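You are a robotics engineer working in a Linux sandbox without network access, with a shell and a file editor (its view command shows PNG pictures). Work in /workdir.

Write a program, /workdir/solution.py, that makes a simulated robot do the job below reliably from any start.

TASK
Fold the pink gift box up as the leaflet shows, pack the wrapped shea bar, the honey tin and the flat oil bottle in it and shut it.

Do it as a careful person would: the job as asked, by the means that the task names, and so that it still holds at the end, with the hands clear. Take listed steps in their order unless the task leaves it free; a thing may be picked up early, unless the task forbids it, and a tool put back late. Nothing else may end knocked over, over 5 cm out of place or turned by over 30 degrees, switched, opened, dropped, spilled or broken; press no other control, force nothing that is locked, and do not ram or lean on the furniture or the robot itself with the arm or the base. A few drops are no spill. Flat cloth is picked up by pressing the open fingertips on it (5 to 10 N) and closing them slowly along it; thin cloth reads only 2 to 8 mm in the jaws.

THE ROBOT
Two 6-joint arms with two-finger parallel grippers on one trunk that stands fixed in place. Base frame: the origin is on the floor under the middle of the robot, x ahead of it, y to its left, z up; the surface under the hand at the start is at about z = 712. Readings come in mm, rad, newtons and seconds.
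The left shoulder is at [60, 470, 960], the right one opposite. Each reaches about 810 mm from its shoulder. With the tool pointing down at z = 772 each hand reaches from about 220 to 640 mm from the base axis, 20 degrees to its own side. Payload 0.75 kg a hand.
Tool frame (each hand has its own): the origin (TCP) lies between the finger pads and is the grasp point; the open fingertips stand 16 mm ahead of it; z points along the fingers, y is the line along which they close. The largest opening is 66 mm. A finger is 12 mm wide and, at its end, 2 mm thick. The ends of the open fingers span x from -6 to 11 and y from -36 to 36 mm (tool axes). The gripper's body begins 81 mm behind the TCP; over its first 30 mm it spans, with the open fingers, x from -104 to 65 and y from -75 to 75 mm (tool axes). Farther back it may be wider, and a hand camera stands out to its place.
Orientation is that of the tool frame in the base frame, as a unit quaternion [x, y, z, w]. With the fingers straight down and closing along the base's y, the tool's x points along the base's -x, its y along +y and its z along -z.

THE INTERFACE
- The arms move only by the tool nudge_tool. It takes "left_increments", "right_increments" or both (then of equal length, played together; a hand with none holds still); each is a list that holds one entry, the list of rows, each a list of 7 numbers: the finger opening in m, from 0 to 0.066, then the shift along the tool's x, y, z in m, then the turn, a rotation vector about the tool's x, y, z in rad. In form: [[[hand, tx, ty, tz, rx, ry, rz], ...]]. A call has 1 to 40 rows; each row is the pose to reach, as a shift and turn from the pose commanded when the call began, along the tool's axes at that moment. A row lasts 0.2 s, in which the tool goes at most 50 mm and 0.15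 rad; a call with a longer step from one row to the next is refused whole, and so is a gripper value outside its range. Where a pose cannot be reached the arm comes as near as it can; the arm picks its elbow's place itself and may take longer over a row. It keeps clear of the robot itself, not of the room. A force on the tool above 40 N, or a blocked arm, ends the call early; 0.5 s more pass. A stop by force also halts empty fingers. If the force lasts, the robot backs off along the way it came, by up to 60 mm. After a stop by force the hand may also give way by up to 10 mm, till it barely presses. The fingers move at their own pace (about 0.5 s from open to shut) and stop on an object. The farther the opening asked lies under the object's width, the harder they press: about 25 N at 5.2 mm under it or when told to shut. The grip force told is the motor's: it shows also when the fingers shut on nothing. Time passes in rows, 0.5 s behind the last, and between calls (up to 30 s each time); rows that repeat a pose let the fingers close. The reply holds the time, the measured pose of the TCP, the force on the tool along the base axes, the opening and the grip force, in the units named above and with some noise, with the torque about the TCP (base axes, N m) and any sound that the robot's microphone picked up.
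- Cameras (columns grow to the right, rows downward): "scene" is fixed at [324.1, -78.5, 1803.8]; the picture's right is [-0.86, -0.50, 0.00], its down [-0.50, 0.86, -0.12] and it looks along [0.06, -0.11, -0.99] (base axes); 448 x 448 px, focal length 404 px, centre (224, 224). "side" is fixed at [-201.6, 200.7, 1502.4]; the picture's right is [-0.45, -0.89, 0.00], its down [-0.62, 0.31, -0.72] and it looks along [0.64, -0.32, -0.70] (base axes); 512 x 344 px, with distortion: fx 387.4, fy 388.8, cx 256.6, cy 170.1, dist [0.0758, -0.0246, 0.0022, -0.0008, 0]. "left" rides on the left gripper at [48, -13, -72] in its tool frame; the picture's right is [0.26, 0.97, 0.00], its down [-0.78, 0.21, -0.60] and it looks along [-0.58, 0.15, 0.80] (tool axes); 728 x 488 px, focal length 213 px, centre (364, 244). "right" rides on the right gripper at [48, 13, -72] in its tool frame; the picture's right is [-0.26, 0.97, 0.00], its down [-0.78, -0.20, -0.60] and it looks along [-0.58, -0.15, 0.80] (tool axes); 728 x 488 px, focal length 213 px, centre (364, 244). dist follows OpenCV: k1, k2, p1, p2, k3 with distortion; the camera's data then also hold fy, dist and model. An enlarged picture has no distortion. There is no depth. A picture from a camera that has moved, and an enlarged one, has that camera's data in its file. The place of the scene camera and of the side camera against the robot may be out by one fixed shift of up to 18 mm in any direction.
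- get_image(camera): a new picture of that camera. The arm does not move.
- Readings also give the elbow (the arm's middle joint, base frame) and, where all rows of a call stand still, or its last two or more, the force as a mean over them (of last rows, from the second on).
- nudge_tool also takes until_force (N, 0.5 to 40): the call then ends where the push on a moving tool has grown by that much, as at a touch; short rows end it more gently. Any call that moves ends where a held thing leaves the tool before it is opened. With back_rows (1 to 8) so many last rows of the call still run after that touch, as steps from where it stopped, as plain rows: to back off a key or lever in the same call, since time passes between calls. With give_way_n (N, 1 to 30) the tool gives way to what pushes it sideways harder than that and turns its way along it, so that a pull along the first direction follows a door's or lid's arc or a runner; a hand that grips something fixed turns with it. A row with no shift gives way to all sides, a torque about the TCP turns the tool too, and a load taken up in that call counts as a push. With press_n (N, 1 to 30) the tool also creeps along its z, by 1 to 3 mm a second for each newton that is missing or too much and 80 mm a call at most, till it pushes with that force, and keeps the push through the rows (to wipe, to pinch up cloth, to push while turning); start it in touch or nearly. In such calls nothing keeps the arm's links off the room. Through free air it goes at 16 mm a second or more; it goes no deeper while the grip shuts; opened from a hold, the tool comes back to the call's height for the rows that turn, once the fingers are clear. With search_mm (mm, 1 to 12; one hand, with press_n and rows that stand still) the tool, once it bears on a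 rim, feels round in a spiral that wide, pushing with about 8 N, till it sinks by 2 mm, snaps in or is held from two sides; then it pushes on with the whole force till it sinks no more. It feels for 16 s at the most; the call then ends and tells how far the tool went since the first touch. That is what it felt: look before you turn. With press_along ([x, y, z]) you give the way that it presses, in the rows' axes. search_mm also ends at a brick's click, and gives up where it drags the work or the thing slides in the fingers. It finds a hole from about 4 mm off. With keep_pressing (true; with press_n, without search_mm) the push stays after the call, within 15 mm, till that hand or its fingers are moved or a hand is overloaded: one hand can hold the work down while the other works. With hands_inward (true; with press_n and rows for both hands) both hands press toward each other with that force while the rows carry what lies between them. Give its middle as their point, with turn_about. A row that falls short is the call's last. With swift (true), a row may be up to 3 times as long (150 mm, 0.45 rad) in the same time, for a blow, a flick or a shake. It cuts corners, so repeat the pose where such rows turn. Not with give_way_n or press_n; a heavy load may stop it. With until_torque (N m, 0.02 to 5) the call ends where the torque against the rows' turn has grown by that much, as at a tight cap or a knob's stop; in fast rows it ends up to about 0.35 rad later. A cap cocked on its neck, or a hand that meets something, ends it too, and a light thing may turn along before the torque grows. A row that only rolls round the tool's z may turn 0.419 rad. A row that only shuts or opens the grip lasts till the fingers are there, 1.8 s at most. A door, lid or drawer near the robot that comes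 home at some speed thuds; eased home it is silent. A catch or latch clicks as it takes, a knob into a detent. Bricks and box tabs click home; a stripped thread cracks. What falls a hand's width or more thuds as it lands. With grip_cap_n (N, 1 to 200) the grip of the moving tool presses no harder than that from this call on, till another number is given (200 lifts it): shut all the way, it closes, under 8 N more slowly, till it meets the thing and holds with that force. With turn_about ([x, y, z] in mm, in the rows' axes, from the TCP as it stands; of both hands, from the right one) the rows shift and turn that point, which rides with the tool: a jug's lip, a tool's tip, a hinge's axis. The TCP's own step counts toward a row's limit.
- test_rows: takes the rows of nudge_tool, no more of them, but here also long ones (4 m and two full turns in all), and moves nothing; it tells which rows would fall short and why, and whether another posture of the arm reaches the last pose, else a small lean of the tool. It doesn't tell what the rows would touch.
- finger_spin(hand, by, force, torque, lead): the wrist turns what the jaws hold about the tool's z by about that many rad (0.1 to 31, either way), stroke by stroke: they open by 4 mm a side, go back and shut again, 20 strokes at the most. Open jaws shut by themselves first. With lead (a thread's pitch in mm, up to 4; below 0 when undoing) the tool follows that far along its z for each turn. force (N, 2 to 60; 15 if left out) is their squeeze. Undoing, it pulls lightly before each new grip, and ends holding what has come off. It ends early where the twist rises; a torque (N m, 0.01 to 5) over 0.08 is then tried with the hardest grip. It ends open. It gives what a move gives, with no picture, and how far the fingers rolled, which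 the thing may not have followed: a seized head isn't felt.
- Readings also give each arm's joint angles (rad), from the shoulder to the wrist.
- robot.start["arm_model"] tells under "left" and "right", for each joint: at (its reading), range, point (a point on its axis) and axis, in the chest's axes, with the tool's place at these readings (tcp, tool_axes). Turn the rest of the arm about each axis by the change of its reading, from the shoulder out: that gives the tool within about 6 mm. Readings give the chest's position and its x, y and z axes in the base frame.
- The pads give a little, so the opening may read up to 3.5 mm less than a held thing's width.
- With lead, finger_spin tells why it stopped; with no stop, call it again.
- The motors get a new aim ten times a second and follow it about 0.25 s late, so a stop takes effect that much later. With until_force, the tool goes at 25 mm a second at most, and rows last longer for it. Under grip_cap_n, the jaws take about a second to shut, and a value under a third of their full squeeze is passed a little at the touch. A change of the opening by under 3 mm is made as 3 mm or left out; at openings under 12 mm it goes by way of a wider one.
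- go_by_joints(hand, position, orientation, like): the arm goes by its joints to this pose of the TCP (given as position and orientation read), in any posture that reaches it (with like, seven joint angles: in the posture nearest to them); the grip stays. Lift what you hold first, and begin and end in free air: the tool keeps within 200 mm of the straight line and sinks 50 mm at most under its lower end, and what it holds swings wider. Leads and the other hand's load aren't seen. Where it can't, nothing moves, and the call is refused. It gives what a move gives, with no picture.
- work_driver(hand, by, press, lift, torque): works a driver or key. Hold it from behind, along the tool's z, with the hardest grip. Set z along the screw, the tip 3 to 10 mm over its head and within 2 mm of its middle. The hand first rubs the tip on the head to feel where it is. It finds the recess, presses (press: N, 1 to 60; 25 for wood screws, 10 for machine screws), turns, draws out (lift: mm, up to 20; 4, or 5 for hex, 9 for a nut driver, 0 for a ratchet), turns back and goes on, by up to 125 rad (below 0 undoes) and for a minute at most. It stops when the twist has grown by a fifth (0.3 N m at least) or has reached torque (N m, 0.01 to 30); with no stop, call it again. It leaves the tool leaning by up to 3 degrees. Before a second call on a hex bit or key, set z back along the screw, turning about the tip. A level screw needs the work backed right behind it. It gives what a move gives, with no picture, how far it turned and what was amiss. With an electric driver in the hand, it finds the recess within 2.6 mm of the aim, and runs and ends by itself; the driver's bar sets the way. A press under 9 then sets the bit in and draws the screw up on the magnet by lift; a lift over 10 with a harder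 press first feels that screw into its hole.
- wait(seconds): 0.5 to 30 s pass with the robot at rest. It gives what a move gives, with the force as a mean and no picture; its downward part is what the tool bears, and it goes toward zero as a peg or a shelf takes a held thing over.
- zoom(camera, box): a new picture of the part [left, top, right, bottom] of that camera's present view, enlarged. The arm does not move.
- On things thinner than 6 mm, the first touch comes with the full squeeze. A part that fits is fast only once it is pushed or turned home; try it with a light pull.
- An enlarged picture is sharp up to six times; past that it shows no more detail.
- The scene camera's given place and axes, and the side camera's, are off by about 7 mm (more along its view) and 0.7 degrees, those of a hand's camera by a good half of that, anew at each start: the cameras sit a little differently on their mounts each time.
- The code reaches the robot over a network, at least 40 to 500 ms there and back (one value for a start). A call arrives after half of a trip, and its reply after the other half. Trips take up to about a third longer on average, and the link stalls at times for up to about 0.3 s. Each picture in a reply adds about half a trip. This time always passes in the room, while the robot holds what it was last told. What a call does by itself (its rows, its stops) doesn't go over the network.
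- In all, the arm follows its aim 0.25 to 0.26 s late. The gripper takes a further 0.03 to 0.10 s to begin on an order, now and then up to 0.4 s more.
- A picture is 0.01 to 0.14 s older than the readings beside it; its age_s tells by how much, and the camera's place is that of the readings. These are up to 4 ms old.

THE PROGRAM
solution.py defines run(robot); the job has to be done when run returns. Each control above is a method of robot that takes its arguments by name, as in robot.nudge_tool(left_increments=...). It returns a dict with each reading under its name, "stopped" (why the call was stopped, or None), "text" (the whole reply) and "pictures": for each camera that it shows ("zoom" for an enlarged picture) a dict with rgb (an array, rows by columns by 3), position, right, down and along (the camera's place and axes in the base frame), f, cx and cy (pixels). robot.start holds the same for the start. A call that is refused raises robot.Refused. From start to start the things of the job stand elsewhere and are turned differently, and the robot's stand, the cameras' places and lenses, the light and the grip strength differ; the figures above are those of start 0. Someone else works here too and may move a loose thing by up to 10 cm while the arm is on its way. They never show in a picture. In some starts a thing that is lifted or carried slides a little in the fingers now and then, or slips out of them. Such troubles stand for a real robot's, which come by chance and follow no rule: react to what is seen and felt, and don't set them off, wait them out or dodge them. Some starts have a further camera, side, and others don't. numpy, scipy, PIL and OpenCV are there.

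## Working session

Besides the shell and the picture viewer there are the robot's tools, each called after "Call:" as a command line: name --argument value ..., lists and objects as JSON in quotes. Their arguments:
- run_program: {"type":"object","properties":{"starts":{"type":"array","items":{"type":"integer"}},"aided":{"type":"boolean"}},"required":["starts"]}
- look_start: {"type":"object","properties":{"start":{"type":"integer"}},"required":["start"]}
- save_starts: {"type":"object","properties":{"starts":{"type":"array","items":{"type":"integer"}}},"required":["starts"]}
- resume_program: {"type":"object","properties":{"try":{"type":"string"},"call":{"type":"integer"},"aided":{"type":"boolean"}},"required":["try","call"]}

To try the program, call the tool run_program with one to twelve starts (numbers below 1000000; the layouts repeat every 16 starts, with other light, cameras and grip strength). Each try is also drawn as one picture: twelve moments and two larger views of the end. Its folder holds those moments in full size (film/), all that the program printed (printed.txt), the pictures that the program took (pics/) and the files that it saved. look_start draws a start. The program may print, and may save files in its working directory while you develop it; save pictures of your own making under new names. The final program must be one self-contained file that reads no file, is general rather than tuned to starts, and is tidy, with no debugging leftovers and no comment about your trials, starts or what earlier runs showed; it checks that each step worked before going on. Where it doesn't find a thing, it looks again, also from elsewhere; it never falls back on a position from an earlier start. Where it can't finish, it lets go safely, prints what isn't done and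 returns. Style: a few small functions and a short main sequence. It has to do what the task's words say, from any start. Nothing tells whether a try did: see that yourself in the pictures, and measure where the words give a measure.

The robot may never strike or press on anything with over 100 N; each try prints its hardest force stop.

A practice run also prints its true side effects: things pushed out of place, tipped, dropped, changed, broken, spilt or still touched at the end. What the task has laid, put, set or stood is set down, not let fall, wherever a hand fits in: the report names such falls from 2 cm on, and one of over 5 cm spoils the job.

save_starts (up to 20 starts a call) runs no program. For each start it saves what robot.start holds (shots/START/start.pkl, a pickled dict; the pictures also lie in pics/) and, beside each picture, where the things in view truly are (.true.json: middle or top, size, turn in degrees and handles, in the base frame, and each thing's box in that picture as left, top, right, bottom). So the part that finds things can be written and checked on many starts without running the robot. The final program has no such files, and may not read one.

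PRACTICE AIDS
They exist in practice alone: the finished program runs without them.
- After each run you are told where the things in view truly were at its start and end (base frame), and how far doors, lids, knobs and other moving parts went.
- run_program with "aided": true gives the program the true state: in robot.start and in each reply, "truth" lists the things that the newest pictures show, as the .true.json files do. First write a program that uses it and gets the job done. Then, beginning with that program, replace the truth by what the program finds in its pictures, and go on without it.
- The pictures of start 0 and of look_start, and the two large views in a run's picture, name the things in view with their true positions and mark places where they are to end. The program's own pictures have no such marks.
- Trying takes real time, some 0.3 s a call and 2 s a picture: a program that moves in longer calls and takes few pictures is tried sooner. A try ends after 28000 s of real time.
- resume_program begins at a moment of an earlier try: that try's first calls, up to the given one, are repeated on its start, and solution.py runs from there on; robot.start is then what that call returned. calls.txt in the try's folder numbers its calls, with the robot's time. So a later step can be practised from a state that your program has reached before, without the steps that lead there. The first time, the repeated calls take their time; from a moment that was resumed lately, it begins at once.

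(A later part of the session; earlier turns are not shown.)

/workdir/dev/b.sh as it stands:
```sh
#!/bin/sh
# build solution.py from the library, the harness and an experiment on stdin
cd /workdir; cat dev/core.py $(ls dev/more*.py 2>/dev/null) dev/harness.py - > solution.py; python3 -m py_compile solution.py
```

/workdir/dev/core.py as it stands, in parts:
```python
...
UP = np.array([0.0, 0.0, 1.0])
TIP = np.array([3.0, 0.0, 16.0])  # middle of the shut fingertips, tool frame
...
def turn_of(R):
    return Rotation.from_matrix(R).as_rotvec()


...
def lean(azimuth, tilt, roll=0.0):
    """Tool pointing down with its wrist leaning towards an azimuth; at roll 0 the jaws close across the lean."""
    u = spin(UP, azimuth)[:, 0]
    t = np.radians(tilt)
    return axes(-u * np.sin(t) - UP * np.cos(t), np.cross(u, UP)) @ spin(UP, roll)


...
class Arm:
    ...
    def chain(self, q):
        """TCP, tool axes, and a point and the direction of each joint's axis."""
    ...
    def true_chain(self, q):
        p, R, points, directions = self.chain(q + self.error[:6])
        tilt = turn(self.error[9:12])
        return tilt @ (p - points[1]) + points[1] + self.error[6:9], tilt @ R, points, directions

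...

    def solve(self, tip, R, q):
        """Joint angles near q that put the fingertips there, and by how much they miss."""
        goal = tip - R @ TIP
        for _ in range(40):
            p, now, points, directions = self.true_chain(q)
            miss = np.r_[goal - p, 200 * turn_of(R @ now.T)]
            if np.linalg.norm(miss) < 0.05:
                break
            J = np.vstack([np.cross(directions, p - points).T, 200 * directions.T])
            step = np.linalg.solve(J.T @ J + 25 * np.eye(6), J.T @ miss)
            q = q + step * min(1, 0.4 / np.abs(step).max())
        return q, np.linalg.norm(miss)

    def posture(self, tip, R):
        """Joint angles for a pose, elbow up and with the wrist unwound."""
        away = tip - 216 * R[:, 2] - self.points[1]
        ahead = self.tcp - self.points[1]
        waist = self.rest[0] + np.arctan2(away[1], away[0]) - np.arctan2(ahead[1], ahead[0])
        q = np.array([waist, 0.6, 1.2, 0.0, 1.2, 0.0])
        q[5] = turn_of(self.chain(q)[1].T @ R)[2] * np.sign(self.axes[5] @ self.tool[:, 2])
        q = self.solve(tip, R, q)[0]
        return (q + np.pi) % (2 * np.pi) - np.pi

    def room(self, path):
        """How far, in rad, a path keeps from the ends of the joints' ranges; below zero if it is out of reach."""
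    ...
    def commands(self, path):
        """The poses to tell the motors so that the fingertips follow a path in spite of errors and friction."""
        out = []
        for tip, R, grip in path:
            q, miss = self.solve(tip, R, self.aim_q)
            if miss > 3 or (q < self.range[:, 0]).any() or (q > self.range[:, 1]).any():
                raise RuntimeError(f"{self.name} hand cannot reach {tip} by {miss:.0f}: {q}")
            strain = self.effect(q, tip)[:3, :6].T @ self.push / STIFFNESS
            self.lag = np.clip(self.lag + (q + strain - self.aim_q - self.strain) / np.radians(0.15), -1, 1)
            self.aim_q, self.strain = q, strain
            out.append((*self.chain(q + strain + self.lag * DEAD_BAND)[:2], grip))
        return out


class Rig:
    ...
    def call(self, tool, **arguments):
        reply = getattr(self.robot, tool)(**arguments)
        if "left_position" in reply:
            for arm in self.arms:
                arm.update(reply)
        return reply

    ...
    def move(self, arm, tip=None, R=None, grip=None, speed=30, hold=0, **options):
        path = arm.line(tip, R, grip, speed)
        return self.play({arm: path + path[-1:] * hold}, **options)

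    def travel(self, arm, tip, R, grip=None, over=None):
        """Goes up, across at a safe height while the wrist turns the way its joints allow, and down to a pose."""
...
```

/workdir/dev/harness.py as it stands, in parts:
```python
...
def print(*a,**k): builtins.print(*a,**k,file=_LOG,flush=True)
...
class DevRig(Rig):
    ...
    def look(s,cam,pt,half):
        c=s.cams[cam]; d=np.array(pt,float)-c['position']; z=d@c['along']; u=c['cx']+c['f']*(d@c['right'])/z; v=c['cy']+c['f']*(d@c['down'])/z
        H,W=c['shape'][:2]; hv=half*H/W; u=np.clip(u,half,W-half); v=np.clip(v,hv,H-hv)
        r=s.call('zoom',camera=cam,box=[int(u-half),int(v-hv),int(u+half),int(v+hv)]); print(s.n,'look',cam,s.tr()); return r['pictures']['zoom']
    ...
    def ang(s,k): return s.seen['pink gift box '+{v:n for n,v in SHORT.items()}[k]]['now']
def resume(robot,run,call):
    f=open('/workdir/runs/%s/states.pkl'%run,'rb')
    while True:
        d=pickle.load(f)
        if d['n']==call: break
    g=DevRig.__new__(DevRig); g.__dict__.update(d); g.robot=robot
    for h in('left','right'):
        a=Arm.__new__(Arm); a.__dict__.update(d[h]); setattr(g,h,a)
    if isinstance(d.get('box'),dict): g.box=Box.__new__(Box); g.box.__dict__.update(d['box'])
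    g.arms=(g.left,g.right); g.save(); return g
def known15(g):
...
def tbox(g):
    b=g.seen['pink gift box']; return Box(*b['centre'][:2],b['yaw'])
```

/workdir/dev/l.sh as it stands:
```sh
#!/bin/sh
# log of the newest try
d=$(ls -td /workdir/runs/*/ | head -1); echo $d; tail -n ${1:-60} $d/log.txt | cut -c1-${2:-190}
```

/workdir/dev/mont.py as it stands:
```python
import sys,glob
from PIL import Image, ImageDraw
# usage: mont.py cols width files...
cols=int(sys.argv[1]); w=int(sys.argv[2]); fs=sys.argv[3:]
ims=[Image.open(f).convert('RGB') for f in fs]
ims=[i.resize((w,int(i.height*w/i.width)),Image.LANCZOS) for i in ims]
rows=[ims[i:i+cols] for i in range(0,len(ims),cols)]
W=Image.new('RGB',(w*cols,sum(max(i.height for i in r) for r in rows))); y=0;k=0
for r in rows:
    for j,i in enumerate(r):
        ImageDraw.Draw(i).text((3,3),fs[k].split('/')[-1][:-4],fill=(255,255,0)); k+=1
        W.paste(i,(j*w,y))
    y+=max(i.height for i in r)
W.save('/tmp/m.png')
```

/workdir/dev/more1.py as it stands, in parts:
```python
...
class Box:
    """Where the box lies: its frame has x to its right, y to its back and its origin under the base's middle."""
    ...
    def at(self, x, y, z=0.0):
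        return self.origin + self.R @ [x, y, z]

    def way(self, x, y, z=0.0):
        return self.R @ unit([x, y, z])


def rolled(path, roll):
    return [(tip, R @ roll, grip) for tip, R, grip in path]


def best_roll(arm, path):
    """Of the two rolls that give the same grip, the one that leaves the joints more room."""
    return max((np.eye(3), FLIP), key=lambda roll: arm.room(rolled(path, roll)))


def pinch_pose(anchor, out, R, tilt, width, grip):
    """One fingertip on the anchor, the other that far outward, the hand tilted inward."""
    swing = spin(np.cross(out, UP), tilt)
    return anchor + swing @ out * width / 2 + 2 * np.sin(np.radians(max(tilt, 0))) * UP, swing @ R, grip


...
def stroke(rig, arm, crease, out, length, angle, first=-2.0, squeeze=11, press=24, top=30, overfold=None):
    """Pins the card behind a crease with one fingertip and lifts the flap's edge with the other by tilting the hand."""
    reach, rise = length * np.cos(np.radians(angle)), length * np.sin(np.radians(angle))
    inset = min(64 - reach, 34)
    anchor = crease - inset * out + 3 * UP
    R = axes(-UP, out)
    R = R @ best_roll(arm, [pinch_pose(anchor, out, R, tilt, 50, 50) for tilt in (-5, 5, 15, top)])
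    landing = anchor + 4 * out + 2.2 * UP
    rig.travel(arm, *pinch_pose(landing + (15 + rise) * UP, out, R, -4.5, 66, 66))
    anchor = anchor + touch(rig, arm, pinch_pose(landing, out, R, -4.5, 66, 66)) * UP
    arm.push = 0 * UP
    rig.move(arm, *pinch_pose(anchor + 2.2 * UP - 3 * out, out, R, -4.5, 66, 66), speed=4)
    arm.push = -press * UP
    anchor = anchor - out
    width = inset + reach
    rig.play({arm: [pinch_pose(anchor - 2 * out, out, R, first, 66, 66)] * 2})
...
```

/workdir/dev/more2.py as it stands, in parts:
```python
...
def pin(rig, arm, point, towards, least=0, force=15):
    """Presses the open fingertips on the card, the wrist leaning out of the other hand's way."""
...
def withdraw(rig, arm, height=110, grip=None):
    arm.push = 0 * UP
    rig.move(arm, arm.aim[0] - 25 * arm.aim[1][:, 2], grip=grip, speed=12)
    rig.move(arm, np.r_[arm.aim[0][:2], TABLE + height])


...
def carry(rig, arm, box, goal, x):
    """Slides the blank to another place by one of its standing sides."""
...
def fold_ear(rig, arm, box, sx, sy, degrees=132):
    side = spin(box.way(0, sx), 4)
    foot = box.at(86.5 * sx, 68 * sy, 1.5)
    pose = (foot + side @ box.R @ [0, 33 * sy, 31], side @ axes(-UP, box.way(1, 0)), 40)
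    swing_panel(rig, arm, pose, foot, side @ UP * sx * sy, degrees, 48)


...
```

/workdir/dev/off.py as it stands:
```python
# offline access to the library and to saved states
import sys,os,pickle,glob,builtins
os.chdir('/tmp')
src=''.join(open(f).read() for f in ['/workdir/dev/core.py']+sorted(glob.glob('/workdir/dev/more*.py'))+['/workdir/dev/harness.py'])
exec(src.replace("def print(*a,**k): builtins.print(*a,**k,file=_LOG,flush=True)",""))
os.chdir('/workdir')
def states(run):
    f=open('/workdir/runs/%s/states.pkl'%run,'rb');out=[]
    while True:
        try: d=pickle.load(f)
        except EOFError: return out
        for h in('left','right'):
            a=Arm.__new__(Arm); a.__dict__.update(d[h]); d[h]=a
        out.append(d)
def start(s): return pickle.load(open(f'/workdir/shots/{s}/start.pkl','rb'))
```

Call:
resume_program --try "026_start15" --call 117 --aided true

```text
start 15: the program crashed; ended at 360 s after 38 calls; force stops 0; side effects: none; picture: runs/027_start15/film.png
truly, at the start (base frame, mm): pink gift box middle [432.0, -93.0, 713.0], turned 178.0 degrees; wrapped shea bar middle [586.0, 116.0, 722.0], turned -154.0 degrees; pink gift box inside top [432.0, -94.0, 715.0], turned 178.0 degrees; honey tin middle [274.0, 125.0, 722.0], turned -2.0 degrees; flat oil bottle middle [470.0, 131.0, 721.0], turned 162.0 degrees; pink gift box right side middle [321.0, -88.0, 713.0], turned to 0.0 degrees (shut 90.0, open 0.0); pink gift box right front ear middle [325.0, 9.0, 713.0], turned to -0.0 degrees (shut 90.0, open 0.0); pink gift box right back ear middle [317.0, -183.0, 713.0], turned to 0.0 degrees (shut 90.0, open 0.0); pink gift box front wall middle [436.0, 3.0, 713.0], turned to -0.0 degrees (shut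 90.0, open 0.0); pink gift box back wall middle [428.0, -188.0, 713.0], turned to -0.0 degrees (shut 90.0, open 0.0); pink gift box wall top middle [437.0, 30.0, 713.0], turned to -0.0 degrees (shut 90.0, open 0.0); pink gift box inner wall middle [438.0, 57.0, 713.0], turned to 0.0 degrees (shut 90.0, open 0.0); pink gift box right lid wing middle [324.0, -278.0, 713.0], turned to 0.0 degrees (shut 90.0, open 0.0); pink gift box left side middle [542.0, -97.0, 713.0], turned to 0.0 degrees (shut 90.0, open 0.0); blue dish middle [396.0, 270.0, 719.0], turned 0.0 degrees; pink gift box lid middle [424.0, -279.0, 713.0], turned to -0.0 degrees (shut 90.0, open 0.0)
truly, at the end (base frame, mm): pink gift box middle [364.0, -115.0, 714.0], turned 179.0 degrees; wrapped shea bar middle [586.0, 116.0, 722.0], turned -154.0 degrees; pink gift box inside top [364.0, -116.0, 715.0], turned 179.0 degrees; honey tin middle [271.0, 134.0, 722.0], turned -3.0 degrees; flat oil bottle middle [470.0, 131.0, 721.0], turned 162.0 degrees; pink gift box left back ear middle [427.0, -190.0, 742.0], turned to 78.4 degrees (shut 90.0, open 0.0); pink gift box left side middle [455.0, -117.0, 737.0], turned to 78.5 degrees (shut 90.0, open 0.0); pink gift box back wall middle [361.0, -210.0, 714.0], turned to -0.1 degrees (shut 90.0, open 0.0); pink gift box right back ear middle [293.0, -187.0, 744.0], turned to 77.5 degrees (shut 90.0, open 0.0); pink gift box left lid wing middle [459.0, -306.0, 714.0], turned to 0.2 degrees (shut 90.0, open 0.0); pink gift box lid middle [359.0, -301.0, 713.0], turned to 0.0 degrees (shut 90.0, open 0.0); pink gift box left front ear middle [458.0, -19.0, 737.0], turned to -1.0 degrees (shut 90.0, open 0.0); pink gift box right side middle [270.0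, -112.0, 737.0], turned to 72.3 degrees (shut 90.0, open 0.0); pink gift box front wall middle [366.0, -19.0, 714.0], turned to 0.0 degrees (shut 90.0, open 0.0); pink gift box right front ear middle [299.0, -37.0, 745.0], turned to 74.2 degrees (shut 90.0, open 0.0); blue dish middle [396.0, 270.0, 719.0], turned 0.0 degrees
truly, parts that move: pink gift box right side turns from 90 (shut) to 0 (open) degrees: 0 at the start, 0 to 86.8 on the way, 72.3 at the end; pink gift box right front ear turns from 90 (shut) to 0 (open) degrees: -0 at the start, -0 to 130.1 on the way, 74.2 at the end; pink gift box right back ear turns from 90 (shut) to 0 (open) degrees: 0 at the start, -0.5 to 135 on the way, 77.5 at the end; pink gift box front wall turns from 90 (shut) to 0 (open) degrees: -0 at the start, -1.2 to 0.6 on the way, 0 at the end; pink gift box back wall turns from 90 (shut) to 0 (open) degrees: -0 at the start, -2.4 to 0.2 on the way, -0.1 at the end; pink gift box wall top turns from 90 (shut) to 0 (open) degrees: -0 at the start, -0.2 to 0.5 on the way, -0 at the end; pink gift box inner wall turns from 90 (shut) to 0 (open) degrees: 0 at the start, 0 to 1.1 on the way, 0 at the end; pink gift box right lid wing turns from 90 (shut) to 0 (open) degrees: 0 at the start, 0 to 0.2 on the way, 0.2 at the end
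Traceback (most recent call last):
  File "solution.py", line 478, in run
    stroke(g,R,b.at(0,-123),b.way(0,-1),49.5,a)
    ~~~~~~^^^^^^^^^^^^^^^^^^^^^^^^^^^^^^^^^^^^^
  File "solution.py", line 297, in stroke
    rig.travel(arm, *pinch_pose(landing + (15 + rise) * UP, out, R, -4.5, 66, 66))
    ~~~~~~~~~~^^^^^^^^^^^^^^^^^^^^^^^^^^^^^^^^^^^^^^^^^^^^^^^^^^^^^^^^^^^^^^^^^^^^
  File "solution.py", line 245, in travel
    return self.play({arm: path + arm.line(tip, R, start=path[-1], speed=20)})
           ~~~~~~~~~^^^^^^^^^^^^^^^^^^^^^^^^^^^^^^^^^^^^^^^^^^^^^^^^^^^^^^^^^^
  File "solution.py", line 205, in play
    plans = {arm: arm.commands(path + path[-1:] * (count - len(path))) for arm, path in paths.items()}
                  ~~~~~~~~~~~~^^^^^^^^^^^^^^^^^^^^^^^^^^^^^^^^^^^^^^^^
  File "solution.py", line 179, in commands
    raise RuntimeError(f"{self.name} hand cannot reach {tip} by {miss:.0f}: {q}")
RuntimeError: right hand cannot reach [382.7  17.5 823.2] by 0: [ 1.   1.2  0.3 -0.   1.7 -1.8]
```

```bash
cd /workdir; dev/l.sh 100 | grep -v "w 65.. 0N\|w 66.0 0N"
```

```text
/workdir/runs/027_start15/
118 L 267s [  13.3 -187.   194.1] e [1.  0.8 6.1] t-0.5/-0.0 F [ 3 -4  0] w 17.9 0N (339 -68 714 y179 t0) LS=80 RS=73 RFE=74 LBE=-1 BW=-1 LID=0 
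121 R 278s [-84.6  -0.7  65.2] e [ 1.9 -0.7 -2.8] t-0.5/-0.0 F [1 0 1] w 44.1 0N (339 -69 714 y179 t0) LS=80 RS=73 LFE=-1 RFE=74 LBE=-1 FW=0 BW=-1 
122 R 280s [-83.5   0.5  30.2] e [ 3.   0.5 -2.8] t-0.6/-0.0 F [0 0 1] w 44.1 0N (339 -69 714 y179 t0) LS=80 RS=73 LFE=-1 RFE=74 LBE=-1 FW=0 BW=-1 
123 R 283s [-87.3   4.   28. ] e [ 3.3  1.1 -5. ] t-0.5/0.0 F [0 0 3] w 2.0 20N (335 -66 714 y179 t0) LS=89 RS=73 LFE=-1 RFE=74 LBE=-1 
124 R 285s [-86.9   3.3  28.8] e [ 2.6 -0.1 -4.2] t-0.4/0.0 F [ 4  2 -2] w 2.0 21N (367 -120 714 y179 t0) LS=89 RS=73 LFE=-1 RFE=74 LBE=-1 
125 R 288s [-86.1   3.3  28.9] e [ 2.5 -0.1 -4.1] t-0.4/0.0 F [-1 -1  0] w 33.9 0N (368 -120 714 y179 t0) LS=80 RS=73 LFE=-1 RFE=74 LBE=-1 
126 R 289s [-85.6   3.3  53.9] e [ 3.  -0.1 -4.1] t-0.6/0.0 F [ 1  2 -1] w 33.9 0N (368 -120 714 y179 t0) LS=80 RS=73 LFE=-1 RFE=74 LBE=-1 
127 R 291s [-87.4   2.2 106.6] e [ 1.2 -1.2 -3.4] t-0.8/0.0 F [ 1  0 -1] w 33.9 0N (368 -120 714 y179 t0) LS=80 RS=73 LFE=-1 RFE=74 LBE=-1 
128 look scene (368 -120 714 y179 t0) LS=80 RS=73 LFE=-1 RFE=74 LBE=-1
== ear 1
133 R 304s [ 88.8 105.   68.7] e [-1.2  1.   1.4] t4.1/4.0 F [ 1 -1  2] w 40.2 0N (367 -117 714 y179 t0) LS=80 RS=73 LFE=-1 RFE=74 
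134 R 306s [ 87.8 105.4  31.5] e [ 0.2  1.4 -0.9] t3.8/4.0 F [-1 -1  2] w 40.2 0N (367 -117 714 y179 t0) LS=80 RS=73 LFE=-1 RFE=74 
135 R 309s [ 87.6 105.9  30.9] e [ 0.   2.  -1.5] t3.8/4.0 F [-2 -1  1] w 2.0 20N (367 -117 714 y179 t0) LS=80 RS=86 LFE=-1 RFE=74 
136 R 314s [63.9 45.  34.7] e [-0.8 -2.2  0.6] t-2.7/-2.9 F [-1 -1  0] w 2.0 21N (367 -117 715 y179 t0) LS=80 RS=84 LFE=-1 RFE=74 LBE=-1 RBE=134 FW=-1 IW=1 BW=0 
138 R 320s [52.6 66.7 35.7] e [-1.2 -1.3  0.9] t0.1/-0.4 F [ 2  3 -3] w 2.0 20N (366 -117 715 y179 t0) RS=85 LFE=-1 RFE=74 LBE=-1 RBE=94 FW=0 IW=0 BW=0 
139 R 323s [53.  66.9 35.7] e [-0.8 -1.   1. ] t-0.0/-0.4 F [ 0 -1  0] w 17.9 0N (366 -117 714 y179 t0) RS=75 LFE=-1 RFE=74 LBE=-1 RBE=84 FW=0 
140 R 324s [56.  70.1 59.7] e [0.5 2.1 0. ] t-0.6/-0.4 F [ 1  1 -2] w 17.9 0N (366 -117 714 y179 t0) RS=72 LFE=-1 RFE=74 LBE=-1 RBE=77 FW=0 
141 R 326s [ 55.2  66.3 111.5] e [-0.4 -1.6  1.5] t0.1/-0.4 F [ 0  0 -1] w 17.9 0N (366 -117 714 y179 t0) LS=80 RS=72 LFE=-1 RFE=74 LBE=-1 RBE=77 FW=0 
142 look side (366 -117 714 y179 t0) LS=80 RS=72 LFE=-1 RFE=74 LBE=-1 RBE=77 FW=0
== ear -1
143 R 331s [-88.5 100.6  65.4] e [ 2.6 -1.4 -1.9] t4.6/4.0 F [0 1 1] w 40.2 0N (366 -116 714 y179 t0) LS=80 LFE=-1 RFE=74 LBE=-1 RBE=77 FW=0 
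144 R 333s [-87.4 101.1  30.3] e [ 1.3 -0.9 -2.2] t4.5/4.0 F [0 0 1] w 40.2 0N (366 -116 714 y179 t0) LS=80 LFE=-1 RFE=74 LBE=-1 RBE=77 FW=0 
145 R 336s [-87.9 100.7  29.9] e [ 1.7 -1.3 -2.6] t4.8/4.0 F [-1 -2  0] w 2.0 20N (365 -116 714 y179 t0) LS=85 LFE=-1 RFE=74 RBE=77 
146 R 342s [-68.5  47.1  31.6] e [ 0.1  3.1 -2.4] t-3.4/-2.9 F [-3 -4  2] w 2.0 21N (364 -116 714 y178 t0) LS=85 LFE=-1 RFE=74 LBE=136 RBE=77 
148 R 348s [-59.8  65.7  31.9] e [-0.7  0.8 -2.8] t-0.2/-0.4 F [ 4  2 -2] w 2.0 20N (364 -116 714 y178 t0) LS=85 LFE=-1 RFE=74 LBE=95 RBE=77 
149 R 350s [-60.4  65.9  32.2] e [-1.4  0.9 -2.5] t-0.3/-0.4 F [1 0 1] w 17.9 0N (364 -116 714 y178 t0) LS=81 LFE=-1 RFE=74 LBE=83 RBE=77 
150 R 352s [-59.5  65.1  57.2] e [ 1.3  0.2 -2.5] t-0.3/-0.4 F [-1  0 -2] w 17.9 0N (364 -116 714 y178 t0) LS=78 LFE=-1 RFE=74 LBE=79 RBE=77 
151 R 353s [-60.8  64.9 106.3] e [-0.1 -0.1 -3.7] t-0.3/-0.4 F [ 0  0 -2] w 17.9 0N (364 -116 714 y178 t0) LS=78 RS=72 LFE=-1 RFE=74 LBE=78 RBE=77 
152 look side (364 -116 714 y178 t0) LS=78 RS=72 LFE=-1 RFE=74 LBE=78 RBE=77
```

```bash
cd /workdir; python3 - <<'E'
s=open('dev/more1.py').read()
s=s.replace('''    R = R @ best_roll(arm, [pinch_pose(anchor, out, R, tilt, 50, 50) for tilt in (-5, 5, 15, top)])
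''','''    while True:
        sweep = [pinch_pose(anchor, out, R, tilt, 66, 66) for tilt in (-5, 5, 15, top)]
        roll = best_roll(arm, sweep)
        if arm.room(rolled(sweep, roll)) > 0.03 or top < 16:
            break
        top -= 2
    R = R @ roll
''')
open('dev/more1.py','w').write(s)
E
dev/b.sh <<'E'
def run(robot):
    g=resume(robot,'027_start15',152)
    L,R=g.left,g.right
    withdraw(g,L); g.move(L,np.array([330,200,900.]))
    carry(g,R,tbox(g),Box(395,-45,-150),86.5)
    g.look('scene',tbox(g).at(0,0),90); b=tbox(g)
    pin(g,R,b.at(0,190,3),b.way(0,1))
    fold_ear(g,L,b,-1,-1,136)
    withdraw(g,R)
    g.look('side',tbox(g).at(0,0),90); b=tbox(g)
    a=0
    for i in range(4):
        stroke(g,L,b.at(0,-123),b.way(0,-1),49.5,a)
        g.look('side',tbox(g).at(0,0),90); b=tbox(g); a=g.ang('IW')+g.ang('WT')
        if a>20: break
E
```

```text
(no output)
```

Call:
resume_program --try "027_start15" --call 152 --aided true

```text
start 15: the program crashed; ended at 466 s after 51 calls; force stops 0; side effects: kit box front is still touched; picture: runs/028_start15/film.png
truly, at the start (base frame, mm): pink gift box middle [432.0, -93.0, 713.0], turned 178.0 degrees; wrapped shea bar middle [586.0, 116.0, 722.0], turned -154.0 degrees; pink gift box inside top [432.0, -94.0, 715.0], turned 178.0 degrees; honey tin middle [274.0, 125.0, 722.0], turned -2.0 degrees; flat oil bottle middle [470.0, 131.0, 721.0], turned 162.0 degrees; pink gift box right side middle [321.0, -88.0, 713.0], turned to 0.0 degrees (shut 90.0, open 0.0); pink gift box right front ear middle [325.0, 9.0, 713.0], turned to -0.0 degrees (shut 90.0, open 0.0); pink gift box right back ear middle [317.0, -183.0, 713.0], turned to 0.0 degrees (shut 90.0, open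 0.0); pink gift box front wall middle [436.0, 3.0, 713.0], turned to -0.0 degrees (shut 90.0, open 0.0); pink gift box back wall middle [428.0, -188.0, 713.0], turned to -0.0 degrees (shut 90.0, open 0.0); pink gift box wall top middle [437.0, 30.0, 713.0], turned to -0.0 degrees (shut 90.0, open 0.0); pink gift box inner wall middle [438.0, 57.0, 713.0], turned to 0.0 degrees (shut 90.0, open 0.0); pink gift box right lid wing middle [324.0, -278.0, 713.0], turned to 0.0 degrees (shut 90.0, open 0.0); pink gift box left side middle [542.0, -97.0, 713.0], turned to 0.0 degrees (shut 90.0, open 0.0); blue dish middle [396.0, 270.0, 719.0], turned 0.0 degrees; pink gift box lid middle [424.0, -279.0, 713.0], turned to -0.0 degrees (shut 90.0, open 0.0)
truly, at the end (base frame, mm): pink gift box middle [397.0, -46.0, 713.0], turned -151.0 degrees; wrapped shea bar middle [586.0, 116.0, 722.0], turned -154.0 degrees; pink gift box inside top [397.0, -47.0, 715.0], turned -151.0 degrees; honey tin middle [271.0, 134.0, 722.0], turned -3.0 degrees; flat oil bottle middle [470.0, 131.0, 721.0], turned 162.0 degrees; pink gift box wall top middle [337.0, 62.0, 713.0], turned to 1.3 degrees (shut 90.0, open 0.0); pink gift box inner wall middle [324.0, 86.0, 714.0], turned to 0.8 degrees (shut 90.0, open 0.0); pink gift box front wall middle [350.0, 38.0, 713.0], turned to -0.1 degrees (shut 90.0, open 0.0); pink gift box right front ear middle [302.0, -11.0, 744.0], turned to 74.1 degrees (shut 90.0, open 0.0); pink gift box left front ear middle [415.0, 50.0, 742.0], turned to 77.0 degrees (shut 90.0, open 0.0); pink gift box lid middle [487.0, -209.0, 713.0], turned to 0.0 degrees (shut 90.0, open 0.0); pink gift box back wall middle [443.0, -129.0, 713.0], turned to -0.0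 degrees (shut 90.0, open 0.0); pink gift box lid flap middle [528.0, -284.0, 714.0], turned to 0.1 degrees (shut 90.0, open 0.0); pink gift box left side middle [476.0, -2.0, 737.0], turned to 79.3 degrees (shut 90.0, open 0.0); pink gift box right side middle [315.0, -91.0, 737.0], turned to 73.8 degrees (shut 90.0, open 0.0); pink gift box left back ear middle [489.0, -79.0, 742.0], turned to 78.1 degrees (shut 90.0, open 0.0)
truly, parts that move: pink gift box right side turns from 90 (shut) to 0 (open) degrees: 0 at the start, 0 to 89.4 on the way, 73.8 at the end; pink gift box right front ear turns from 90 (shut) to 0 (open) degrees: -0 at the start, -0 to 74.5 on the way, 74.1 at the end; pink gift box right back ear turns from 90 (shut) to 0 (open) degrees: 0 at the start, -0.5 to 135 on the way, 77.3 at the end; pink gift box front wall turns from 90 (shut) to 0 (open) degrees: -0 at the start, -1.2 to 0.6 on the way, -0.1 at the end; pink gift box back wall turns from 90 (shut) to 0 (open) degrees: -0 at the start, -1.2 to 0.2 on the way, -0 at the end; pink gift box wall top turns from 90 (shut) to 0 (open) degrees: -0 at the start, -0.2 to 1.3 on the way, 1.3 at the end; pink gift box inner wall turns from 90 (shut) to 0 (open) degrees: 0 at the start, -0.1 to 1.1 on the way, 0.8 at the end; pink gift box right lid wing turns from 90 (shut) to 0 (open) degrees: 0 at the start, 0 to 0.2 on the way, 0.2 at the end
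Traceback (most recent call last):
  File "solution.py", line 482, in run
    stroke(g,L,b.at(0,-123),b.way(0,-1),49.5,a)
    ~~~~~~^^^^^^^^^^^^^^^^^^^^^^^^^^^^^^^^^^^^^
  File "solution.py", line 323, in stroke
    rig.play({arm: [pinch_pose(anchor, out, R, top, w, w) for w in np.linspace(width + 3, 66, 2 + int((66 - width) / 8))]})
    ~~~~~~~~^^^^^^^^^^^^^^^^^^^^^^^^^^^^^^^^^^^^^^^^^^^^^^^^^^^^^^^^^^^^^^^^^^^^^^^^^^^^^^^^^^^^^^^^^^^^^^^^^^^^^^^^^^^^^^^
  File "solution.py", line 205, in play
    plans = {arm: arm.commands(path + path[-1:] * (count - len(path))) for arm, path in paths.items()}
                  ~~~~~~~~~~~~^^^^^^^^^^^^^^^^^^^^^^^^^^^^^^^^^^^^^^^^
  File "solution.py", line 179, in commands
    raise RuntimeError(f"{self.name} hand cannot reach {tip} by {miss:.0f}: {q}")
RuntimeError: left hand cannot reach [334.2  66.3 731.6] by 0: [ 1.   1.2  0.6  0.   1.8 -1.6]
```

```bash
cd /workdir; dev/l.sh 100 | grep  "look\|TEXT\|[1-9]N \|[1-9]0N "
```

```text
158 R 371s [86.4  2.3 31.3] e [-2.   1.3 -1.7] t-0.2/0.0 F [-1 -1  4] w 2.0 20N (366 -114 713 y179 t0) LS=78 RS=88 LFE=-1 RFE=74 LBE=78 RBE=77 
159 R 373s [87.8  2.  32.2] e [-0.   0.1 -0.8] t0.3/0.0 F [-2 -4  2] w 2.0 20N (396 -44 714 y-151 t0) LS=78 RS=89 LFE=-1 RFE=74 LBE=78 RBE=77 
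163 look scene (396 -44 713 y-151 t0) LS=78 RS=73 LFE=-1 RFE=74 LBE=78 RBE=77
170 L 395s [ -86.9 -105.3   35.7] e [ 1.8 -4.3  3.3] t-4.2/-4.0 F [-2  3  2] w 2.0 20N (396 -44 714 y-151 t0) LS=86 LBE=78 
171 L 400s [-60.6 -42.4  39.7] e [5.2 1.9 5.6] t2.8/2.9 F [-3  2 -1] w 2.0 20N (396 -44 715 y-151 t1) LS=86 LFE=134 LBE=78 RBE=77 LID=1 
173 L 407s [-50.5 -65.3  38.3] e [ 5.4 -0.3  3.6] t1.1/0.4 F [ 4 -6 -1] w 2.0 21N (396 -44 714 y-151 t0) LS=86 LFE=94 RFE=74 
179 look side (395 -45 714 y-151 t0) LS=79 LFE=77 LBE=78 RBE=77
188 look side (396 -45 714 y-151 t0) LS=79 RS=73 LFE=77 RFE=74 WT=0
197 look side (397 -47 714 y-151 t0) LS=79 RS=73 LFE=77 RFE=74 LBE=78 WT=1
```

```bash
cd /workdir; dev/l.sh 24; dev/mont.py 2 600 $(ls runs/028_start15/pics/*.png | tail -2) 2>/dev/null || python3 dev/mont.py 2 600 $(ls runs/028_start15/pics/*.png | tail -2)
```

```text
/workdir/runs/028_start15/
180 L 423s [  -0.7 -147.9   23.5] e [-0.7 -2.5  5.9] t3.8/4.5 F [-1  2  2] w 65.9 0N (395 -45 714 y-151 t0) LFE=77 RFE=74 LBE=78 
181 L 424s [  -0.5 -148.9   14.7] e [-0.5 -3.5  5.1] t3.4/4.5 F [-2  3  2] w 65.9 0N (395 -45 714 y-151 t0) LFE=77 RFE=74 LBE=78 
182 L 426s [  -0.6 -149.2    6.1] e [-0.6 -3.8  3.5] t3.8/4.5 F [0 0 1] w 65.9 0N (395 -45 714 y-151 t0) LFE=77 RFE=74 LBE=78 
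183 L 427s [  -1.5 -140.3   11.5] e [-1.5 -1.9  5.4] t4.1/4.5 F [-2  2  2] w 65.9 0N (395 -45 714 y-151 t0) LFE=77 RFE=74 LBE=78 
184 L 428s [  -0.5 -147.3    3.5] e [-0.9 -9.7 -1.8] t0.1/2.0 F [-1  3 17] w 65.9 0N (395 -44 714 y-151 t0) LFE=77 RFE=74 LBE=78 
185 L 432s [  -0.7 -136.    16.4] e [-1.3 -5.8 -6. ] t-30.7/-30.0 F [-4  7 20] w 49.1 0N (394 -42 713 y-151 t0) LS=79 RS=73 LFE=77 RFE=74 WT=0 
186 L 433s [  -0.7 -138.3   22.5] e [-1.6 -1.7 -1.5] t-30.8/-30.0 F [ 5 -7 -4] w 65.9 0N (396 -45 714 y-151 t0) LS=79 LFE=77 RFE=74 LBE=78 WT=0 
187 L 435s [  -1.5 -122.4   64.5] e [-2.4 -0.8  4.6] t-30.7/-30.0 F [-4  6  1] w 65.9 0N (396 -45 714 y-151 t0) LS=79 RS=73 LFE=77 RFE=74 WT=0 
188 look side (396 -45 714 y-151 t0) LS=79 RS=73 LFE=77 RFE=74 WT=0
189 L 439s [   0.5 -149.7   23.7] e [ 0.5 -4.3  5.4] t3.8/4.5 F [-1  0  2] w 65.9 0N (396 -45 714 y-151 t0) LFE=77 RFE=74 LBE=78 RBE=77 WT=0 
190 L 441s [   0.6 -150.7   14.8] e [ 0.6 -5.3  5.2] t3.5/4.5 F [-3  2  2] w 65.9 0N (396 -45 714 y-151 t0) LFE=77 RFE=74 LBE=78 RBE=77 WT=0 
191 L 442s [   0.3 -149.6    6.1] e [ 0.3 -4.2  3.5] t3.9/4.5 F [0 0 2] w 65.9 0N (396 -45 714 y-151 t0) LFE=77 RFE=74 LBE=78 RBE=77 WT=0 
192 L 444s [  -0.9 -140.7   11.9] e [-0.9 -2.3  5.8] t3.9/4.5 F [-3  3  2] w 65.9 0N (396 -45 714 y-151 t0) LFE=77 RFE=74 LBE=78 RBE=77 WT=0 
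193 L 445s [  -0.9 -147.7    3.9] e [-0.9 -9.3 -1.5] t-0.4/2.0 F [-1  2 17] w 65.9 0N (396 -45 714 y-151 t0) LFE=77 RFE=74 LBE=78 RBE=77 WT=0 
194 L 448s [  -1.3 -135.3   16.2] e [-1.4 -4.3 -6.2] t-30.8/-30.0 F [-4  8 18] w 48.0 0N (395 -43 713 y-151 t0) LS=79 RS=73 LFE=77 RFE=74 WT=0 
195 L 450s [  -1.9 -141.5   23.1] e [-1.8 -3.2 -0.9] t-30.8/-30.0 F [ 4 -6 -3] w 65.5 0N (397 -47 714 y-151 t0) LFE=77 RFE=74 LBE=78 RBE=77 WT=1 
196 L 452s [  -2.8 -124.5   66. ] e [-2.7 -1.2  6. ] t-30.5/-30.0 F [-5  6  1] w 65.5 0N (397 -47 714 y-151 t0) LS=79 RS=73 LFE=77 RFE=74 LBE=78 WT=1 
197 look side (397 -47 714 y-151 t0) LS=79 RS=73 LFE=77 RFE=74 LBE=78 WT=1
198 L 456s [   0.2 -148.1   24.6] e [ 0.2 -2.7  6.3] t3.9/4.5 F [-2  1  0] w 65.5 0N (397 -47 714 y-151 t0) LFE=77 RFE=74 LBE=78 RBE=77 WT=1 
199 L 458s [   0.  -149.2   15.5] e [ 0.  -3.8  5.8] t3.5/4.5 F [-3  2  1] w 65.5 0N (397 -47 714 y-151 t0) LFE=77 RFE=74 LBE=78 RBE=77 WT=1 
200 L 459s [  -0.2 -150.2    5.5] e [-0.2 -4.8  2.9] t3.3/4.5 F [0 1 1] w 65.5 0N (397 -47 714 y-151 t0) LFE=77 RFE=74 LBE=78 RBE=77 WT=1 
201 L 461s [  -1.1 -140.6   11.2] e [-1.1 -2.2  5.8] t3.8/4.5 F [-2  3  2] w 65.5 0N (397 -47 714 y-151 t0) LFE=77 RFE=74 LBE=78 RBE=77 WT=1 
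202 L 462s [  -0.9 -147.5    3.3] e [-0.9 -9.  -1.4] t0.2/2.0 F [-2  4 19] w 65.5 0N (397 -47 714 y-151 t0) LFE=77 RFE=74 LBE=78 RBE=77 WT=1 
203 L 465s [  -0.8 -136.    16.2] e [-1.3 -3.7 -5.5] t-30.2/-30.0 F [-4  6 20] w 48.0 0N (397 -46 713 y-151 t0) LS=79 RS=73 LFE=77 RFE=74 LBE=78 WT=1 IW=0 
```

View /tmp/m.png

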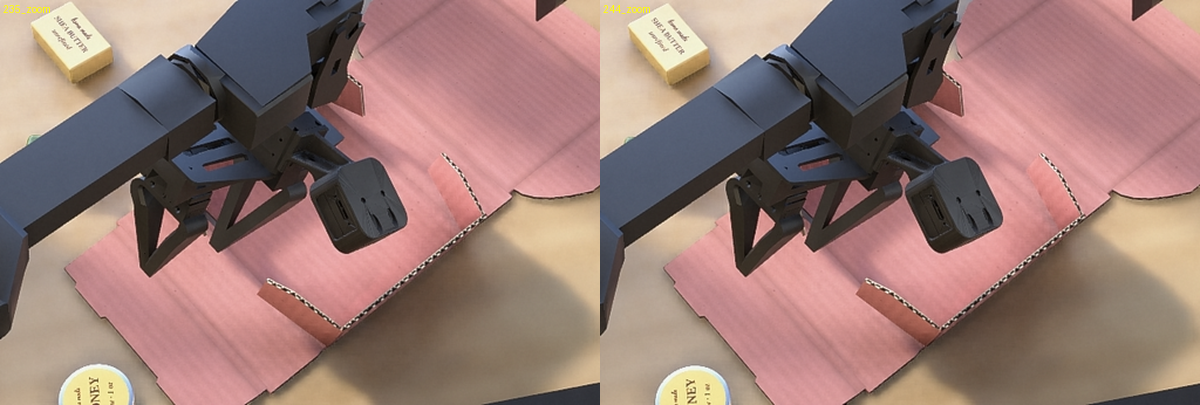

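```bash
cd /workdir; cat > /tmp/a.py <<'E'
exec(open('/workdir/dev/off.py').read())
np.set_printoptions(precision=2)
rows=[]
for run in('024','025','026','027','028'):
    S=states(run+'_start15'); prev=None
    for d in S:
        a=d['right']
        if prev is not None and not np.allclose(prev.told[0],a.told[0]) and not a.push.any() and a.squeeze<1 and a.aim[0][2]>735:
            e=a.error; a.error=np.zeros(18)
            qc=a.solve(a.told[0]+a.told[1]@TIP,a.told[1],a.q)[0]; qr=a.solve(a.read[0]+a.read[1]@TIP,a.read[1],a.q)[0]
            p,R,P,D=a.chain(a.q)
            pts=[(P[1]+P[2])/2,(P[2]+P[4])/2,(P[4]+p)/2]
            g=[sum(np.cross(pts[k]-P[j],-UP)@D[j]*m for k,m in enumerate((.8,.8,.9)) if j<=(1,3,5)[k])/100 for j in range(6)]
            rows.append(np.r_[np.degrees(qc-a.q),a.lag,g,np.degrees(qr-a.q)]); a.error=e
        prev=a
X=np.array(rows); print(len(X),'read-vs-chain',X[:,18:].mean(0),X[:,18:].std(0))
for j in range(6):
    for s in(1,-1):
        m=X[:,6+j]*s>.99
        if m.sum()>3:
            y=X[m,j]; g=X[m,12+j]; c=np.polyfit(g,y,1) if g.std()>.01 else [0,y.mean()]
            print(j,s,m.sum(),'mean %.2f sd %.2f'%(y.mean(),y.std()),'g',g.mean().round(2),g.std().round(2),'slope %.2f res %.2f'%(c[0],(y-np.polyval(c,g)).std()))
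E
python3 /tmp/a.py
```

```text
56 read-vs-chain [-0.01 -0.03  0.04 -0.   -0.01  0.01] [0.04 0.05 0.07 0.07 0.09 0.09]
0 1 19 mean 0.18 sd 0.09 g 0.0 0.0 slope 0.00 res 0.09
0 -1 14 mean -0.20 sd 0.14 g 0.0 0.0 slope 0.00 res 0.14
1 1 18 mean 0.45 sd 0.31 g 7.85 1.37 slope -0.16 res 0.22
1 -1 38 mean -1.11 sd 0.26 g 8.01 0.77 slope -0.26 res 0.17
2 1 25 mean 0.56 sd 0.36 g 3.09 0.39 slope 0.43 res 0.32
2 -1 26 mean -0.07 sd 0.35 g 3.23 0.27 slope 0.28 res 0.34
3 1 27 mean -0.35 sd 0.28 g 0.16 0.14 slope 0.35 res 0.28
3 -1 16 mean -0.38 sd 0.20 g -0.11 0.14 slope 0.68 res 0.18
4 1 38 mean 0.04 sd 0.33 g -0.06 0.17 slope 0.37 res 0.32
4 -1 18 mean -0.26 sd 0.33 g -0.02 0.03 slope 5.29 res 0.28
5 1 18 mean 0.40 sd 0.22 g -0.0 0.0 slope 0.00 res 0.22
5 -1 29 mean -0.10 sd 0.31 g 0.0 0.0 slope 0.00 res 0.31
```

```bash
cd /workdir; dev/b.sh <<'E'
def run(robot):
    g=resume(robot,'028_start15',188)
    L,R=g.left,g.right
    rng=np.random.default_rng(0)
    for a in (L,R):
        withdraw(g,a,130)
        for rep in range(2):
            p=a.told[0]+[0,0,10*rep]; M=a.told[1]
            t0=g.clock
            r=g.call('go_by_joints',hand=a.name,position=p.tolist(),orientation=Rotation.from_matrix(M).as_quat().tolist(),like=np.insert(a.q,2,0).tolist())
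            print('gbj',g.clock-t0,a.read[0]-p,np.degrees(turn_of(a.read[1]@M.T)))
            a.told=(p,M)
        for i in range(40):
            while True:
                tip=np.array([rng.uniform(270,480),a.side*rng.uniform(30,200)-(100 if a is R else 0),rng.uniform(820,880)]); M=lean(rng.uniform(0,360),rng.uniform(0,35),rng.uniform(-180,180))
                if a.room([(tip,M,66),(tip+30*UP,M,66)])>.1: break
            try:
                g.travel(a,tip+rng.normal(size=3)*8,M); g.move(a,tip,speed=10)
            except RuntimeError as e: print(e); a.aim_q=a.q
        g.travel(a,np.array([350,a.side*300,900.]),lean(0,0,0))
E
```

```text
(no output)
```

Call:
resume_program --try "028_start15" --call 188

```text
start 15: the program crashed; ended at 436 s after 0 calls; force stops 0; side effects: none; picture: runs/029_start15/film.png
truly, at the start (base frame, mm): pink gift box middle [432.0, -93.0, 713.0], turned 178.0 degrees; wrapped shea bar middle [586.0, 116.0, 722.0], turned -154.0 degrees; pink gift box inside top [432.0, -94.0, 715.0], turned 178.0 degrees; honey tin middle [274.0, 125.0, 722.0], turned -2.0 degrees; flat oil bottle middle [470.0, 131.0, 721.0], turned 162.0 degrees; pink gift box right side middle [321.0, -88.0, 713.0], turned to 0.0 degrees (shut 90.0, open 0.0); pink gift box right front ear middle [325.0, 9.0, 713.0], turned to -0.0 degrees (shut 90.0, open 0.0); pink gift box right back ear middle [317.0, -183.0, 713.0], turned to 0.0 degrees (shut 90.0, open 0.0); pink gift box front wall middle [436.0, 3.0, 713.0], turned to -0.0 degrees (shut 90.0, open 0.0); pink gift box back wall middle [428.0, -188.0, 713.0], turned to -0.0 degrees (shut 90.0, open 0.0); pink gift box wall top middle [437.0, 30.0, 713.0], turned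 to -0.0 degrees (shut 90.0, open 0.0); pink gift box inner wall middle [438.0, 57.0, 713.0], turned to 0.0 degrees (shut 90.0, open 0.0); pink gift box right lid wing middle [324.0, -278.0, 713.0], turned to 0.0 degrees (shut 90.0, open 0.0); pink gift box left side middle [542.0, -97.0, 713.0], turned to 0.0 degrees (shut 90.0, open 0.0); blue dish middle [396.0, 270.0, 719.0], turned 0.0 degrees; pink gift box lid middle [424.0, -279.0, 713.0], turned to -0.0 degrees (shut 90.0, open 0.0)
truly, at the end (base frame, mm): pink gift box middle [396.0, -45.0, 714.0], turned -151.0 degrees; wrapped shea bar middle [586.0, 116.0, 722.0], turned -154.0 degrees; pink gift box inside top [397.0, -47.0, 715.0], turned -151.0 degrees; honey tin middle [271.0, 134.0, 722.0], turned -3.0 degrees; flat oil bottle middle [470.0, 131.0, 721.0], turned 162.0 degrees; pink gift box wall top middle [336.0, 63.0, 714.0], turned to 0.8 degrees (shut 90.0, open 0.0); pink gift box front wall middle [350.0, 39.0, 714.0], turned to -0.0 degrees (shut 90.0, open 0.0); pink gift box inner wall middle [323.0, 86.0, 714.0], turned to -0.0 degrees (shut 90.0, open 0.0); pink gift box right front ear middle [301.0, -11.0, 744.0], turned to 74.1 degrees (shut 90.0, open 0.0); pink gift box left front ear middle [415.0, 51.0, 742.0], turned to 77.1 degrees (shut 90.0, open 0.0); pink gift box lid middle [487.0, -208.0, 714.0], turned to 0.0 degrees (shut 90.0, open 0.0); pink gift box back wall middle [443.0, -129.0, 714.0], turned to -0.0 degrees (shut 90.0, open 0.0); pink gift box lid flap middle [528.0, -283.0, 714.0], turned to 0.1 degrees (shut 90.0, open 0.0); pink gift box left side middle [476.0, -1.0, 737.0], turned to 79.3 degrees (shut 90.0, open 0.0); pink gift box right side middle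 [315.0, -90.0, 737.0], turned to 73.8 degrees (shut 90.0, open 0.0); pink gift box left lid wing middle [575.0, -162.0, 714.0], turned to 0.2 degrees (shut 90.0, open 0.0)
truly, parts that move: pink gift box right side turns from 90 (shut) to 0 (open) degrees: 0 at the start, 0 to 89.4 on the way, 73.8 at the end; pink gift box right front ear turns from 90 (shut) to 0 (open) degrees: -0 at the start, -0 to 74.2 on the way, 74.1 at the end; pink gift box right back ear turns from 90 (shut) to 0 (open) degrees: 0 at the start, 0 to 77.5 on the way, 77.4 at the end; pink gift box front wall turns from 90 (shut) to 0 (open) degrees: -0 at the start, -0.1 to 0.1 on the way, -0 at the end; pink gift box back wall turns from 90 (shut) to 0 (open) degrees: -0 at the start, -0.5 to 0.2 on the way, -0 at the end; pink gift box wall top turns from 90 (shut) to 0 (open) degrees: -0 at the start, -0.1 to 0.8 on the way, 0.8 at the end; pink gift box inner wall turns from 90 (shut) to 0 (open) degrees: 0 at the start, 0 to 0.2 on the way, -0 at the end; pink gift box right lid wing turns from 90 (shut) to 0 (open) degrees: 0 at the start, 0 to 0.2 on the way, 0.2 at the end
Traceback (most recent call last):
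  File "solution.py", line 475, in run
    withdraw(g,a,130)
    ~~~~~~~~^^^^^^^^^
  File "solution.py", line 344, in withdraw
    rig.move(arm, arm.aim[0] - 25 * arm.aim[1][:, 2], grip=grip, speed=12)
    ~~~~~~~~^^^^^^^^^^^^^^^^^^^^^^^^^^^^^^^^^^^^^^^^^^^^^^^^^^^^^^^^^^^^^^
  File "solution.py", line 231, in move
    return self.play({arm: path + path[-1:] * hold}, **options)
           ~~~~~~~~~^^^^^^^^^^^^^^^^^^^^^^^^^^^^^^^^^^^^^^^^^^^
  File "solution.py", line 205, in play
    plans = {arm: arm.commands(path + path[-1:] * (count - len(path))) for arm, path in paths.items()}
                  ~~~~~~~~~~~~^^^^^^^^^^^^^^^^^^^^^^^^^^^^^^^^^^^^^^^^
  File "solution.py", line 179, in commands
    raise RuntimeError(f"{self.name} hand cannot reach {tip} by {miss:.0f}: {q}")
RuntimeError: left hand cannot reach [340.3  53.6 786.4] by 0: [ 1.   1.3  0.4  0.   2.  -1.6]
```

```bash
cd /workdir; dev/l.sh 300 | grep "gbj\|TEXT\|cannot" | head -20; sed -i "s/for run in(.*):/for run in(sys.argv[1],):/; s/a=d\['right'\]/a=d[sys.argv[2]]/" /tmp/a.py; python3 /tmp/a.py 029 left;  python3 /tmp/a.py 029 right
```

```text
Traceback (most recent call last):
  File "/tmp/a.py", line 16, in <module>
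    X=np.array(rows); print(len(X),'read-vs-chain',X[:,18:].mean(0),X[:,18:].std(0))
                                                   ~^^^^^^^
IndexError: too many indices for array: array is 1-dimensional, but 2 were indexed
Traceback (most recent call last):
  File "/tmp/a.py", line 16, in <module>
    X=np.array(rows); print(len(X),'read-vs-chain',X[:,18:].mean(0),X[:,18:].std(0))
                                                   ~^^^^^^^
IndexError: too many indices for array: array is 1-dimensional, but 2 were indexed
```

```bash
cd /workdir; python3 - <<'E'
s=open('dev/core.py').read()
old=s[s.index('    def solve(self'):s.index('    def posture')]
new='''    def solve(self, tip, R, q, bounded=False):
        """Joint angles near q that put the fingertips there, and by how much they miss.

        Bounded, the joints keep inside their ranges, and the tool rather leans than misses its place."""
        low, high = self.range.T + [[0.03, 0.03, 0.15, 0.03, 0.03, 0.03], [-0.03] * 6] if bounded else (-9, 9)
        weight = 30 if bounded else 200
        for _ in range(40):
            q = np.clip(q, low, high)
            p, now, points, directions = self.true_chain(q)
            p = p + now @ TIP
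            miss = np.r_[tip - p, weight * turn_of(R @ now.T)]
            J = np.vstack([np.cross(directions, p - points).T, weight * directions.T])
            J = J * ~((q <= low) & (miss @ J < 0) | (q >= high) & (miss @ J > 0))
            step = np.linalg.solve(J.T @ J + 9 * np.eye(6), J.T @ miss)
            if np.abs(step).max() < 5e-5:
                break
            q = q + step * min(1, 0.4 / np.abs(step).max())
        return np.clip(q, low, high), np.linalg.norm(miss)

'''
s=s.replace(old,new)
old=s[s.index('            if miss > 3 or'):s.index('            strain = self.effect')]
s=s.replace(old,'''            if miss > 1 or (np.minimum(q - self.range[:, 0], self.range[:, 1] - q) < 0.03).any():
                q = self.solve(tip, R, self.aim_q, bounded=True)[0]
''')
open('dev/core.py','w').write(s)
s=open('solution.py').read()
open('/tmp/exp.py','w').write(s[s.rindex('def run(robot)'):])
E
dev/b.sh < /tmp/exp.py
```

```text
(no output)
```

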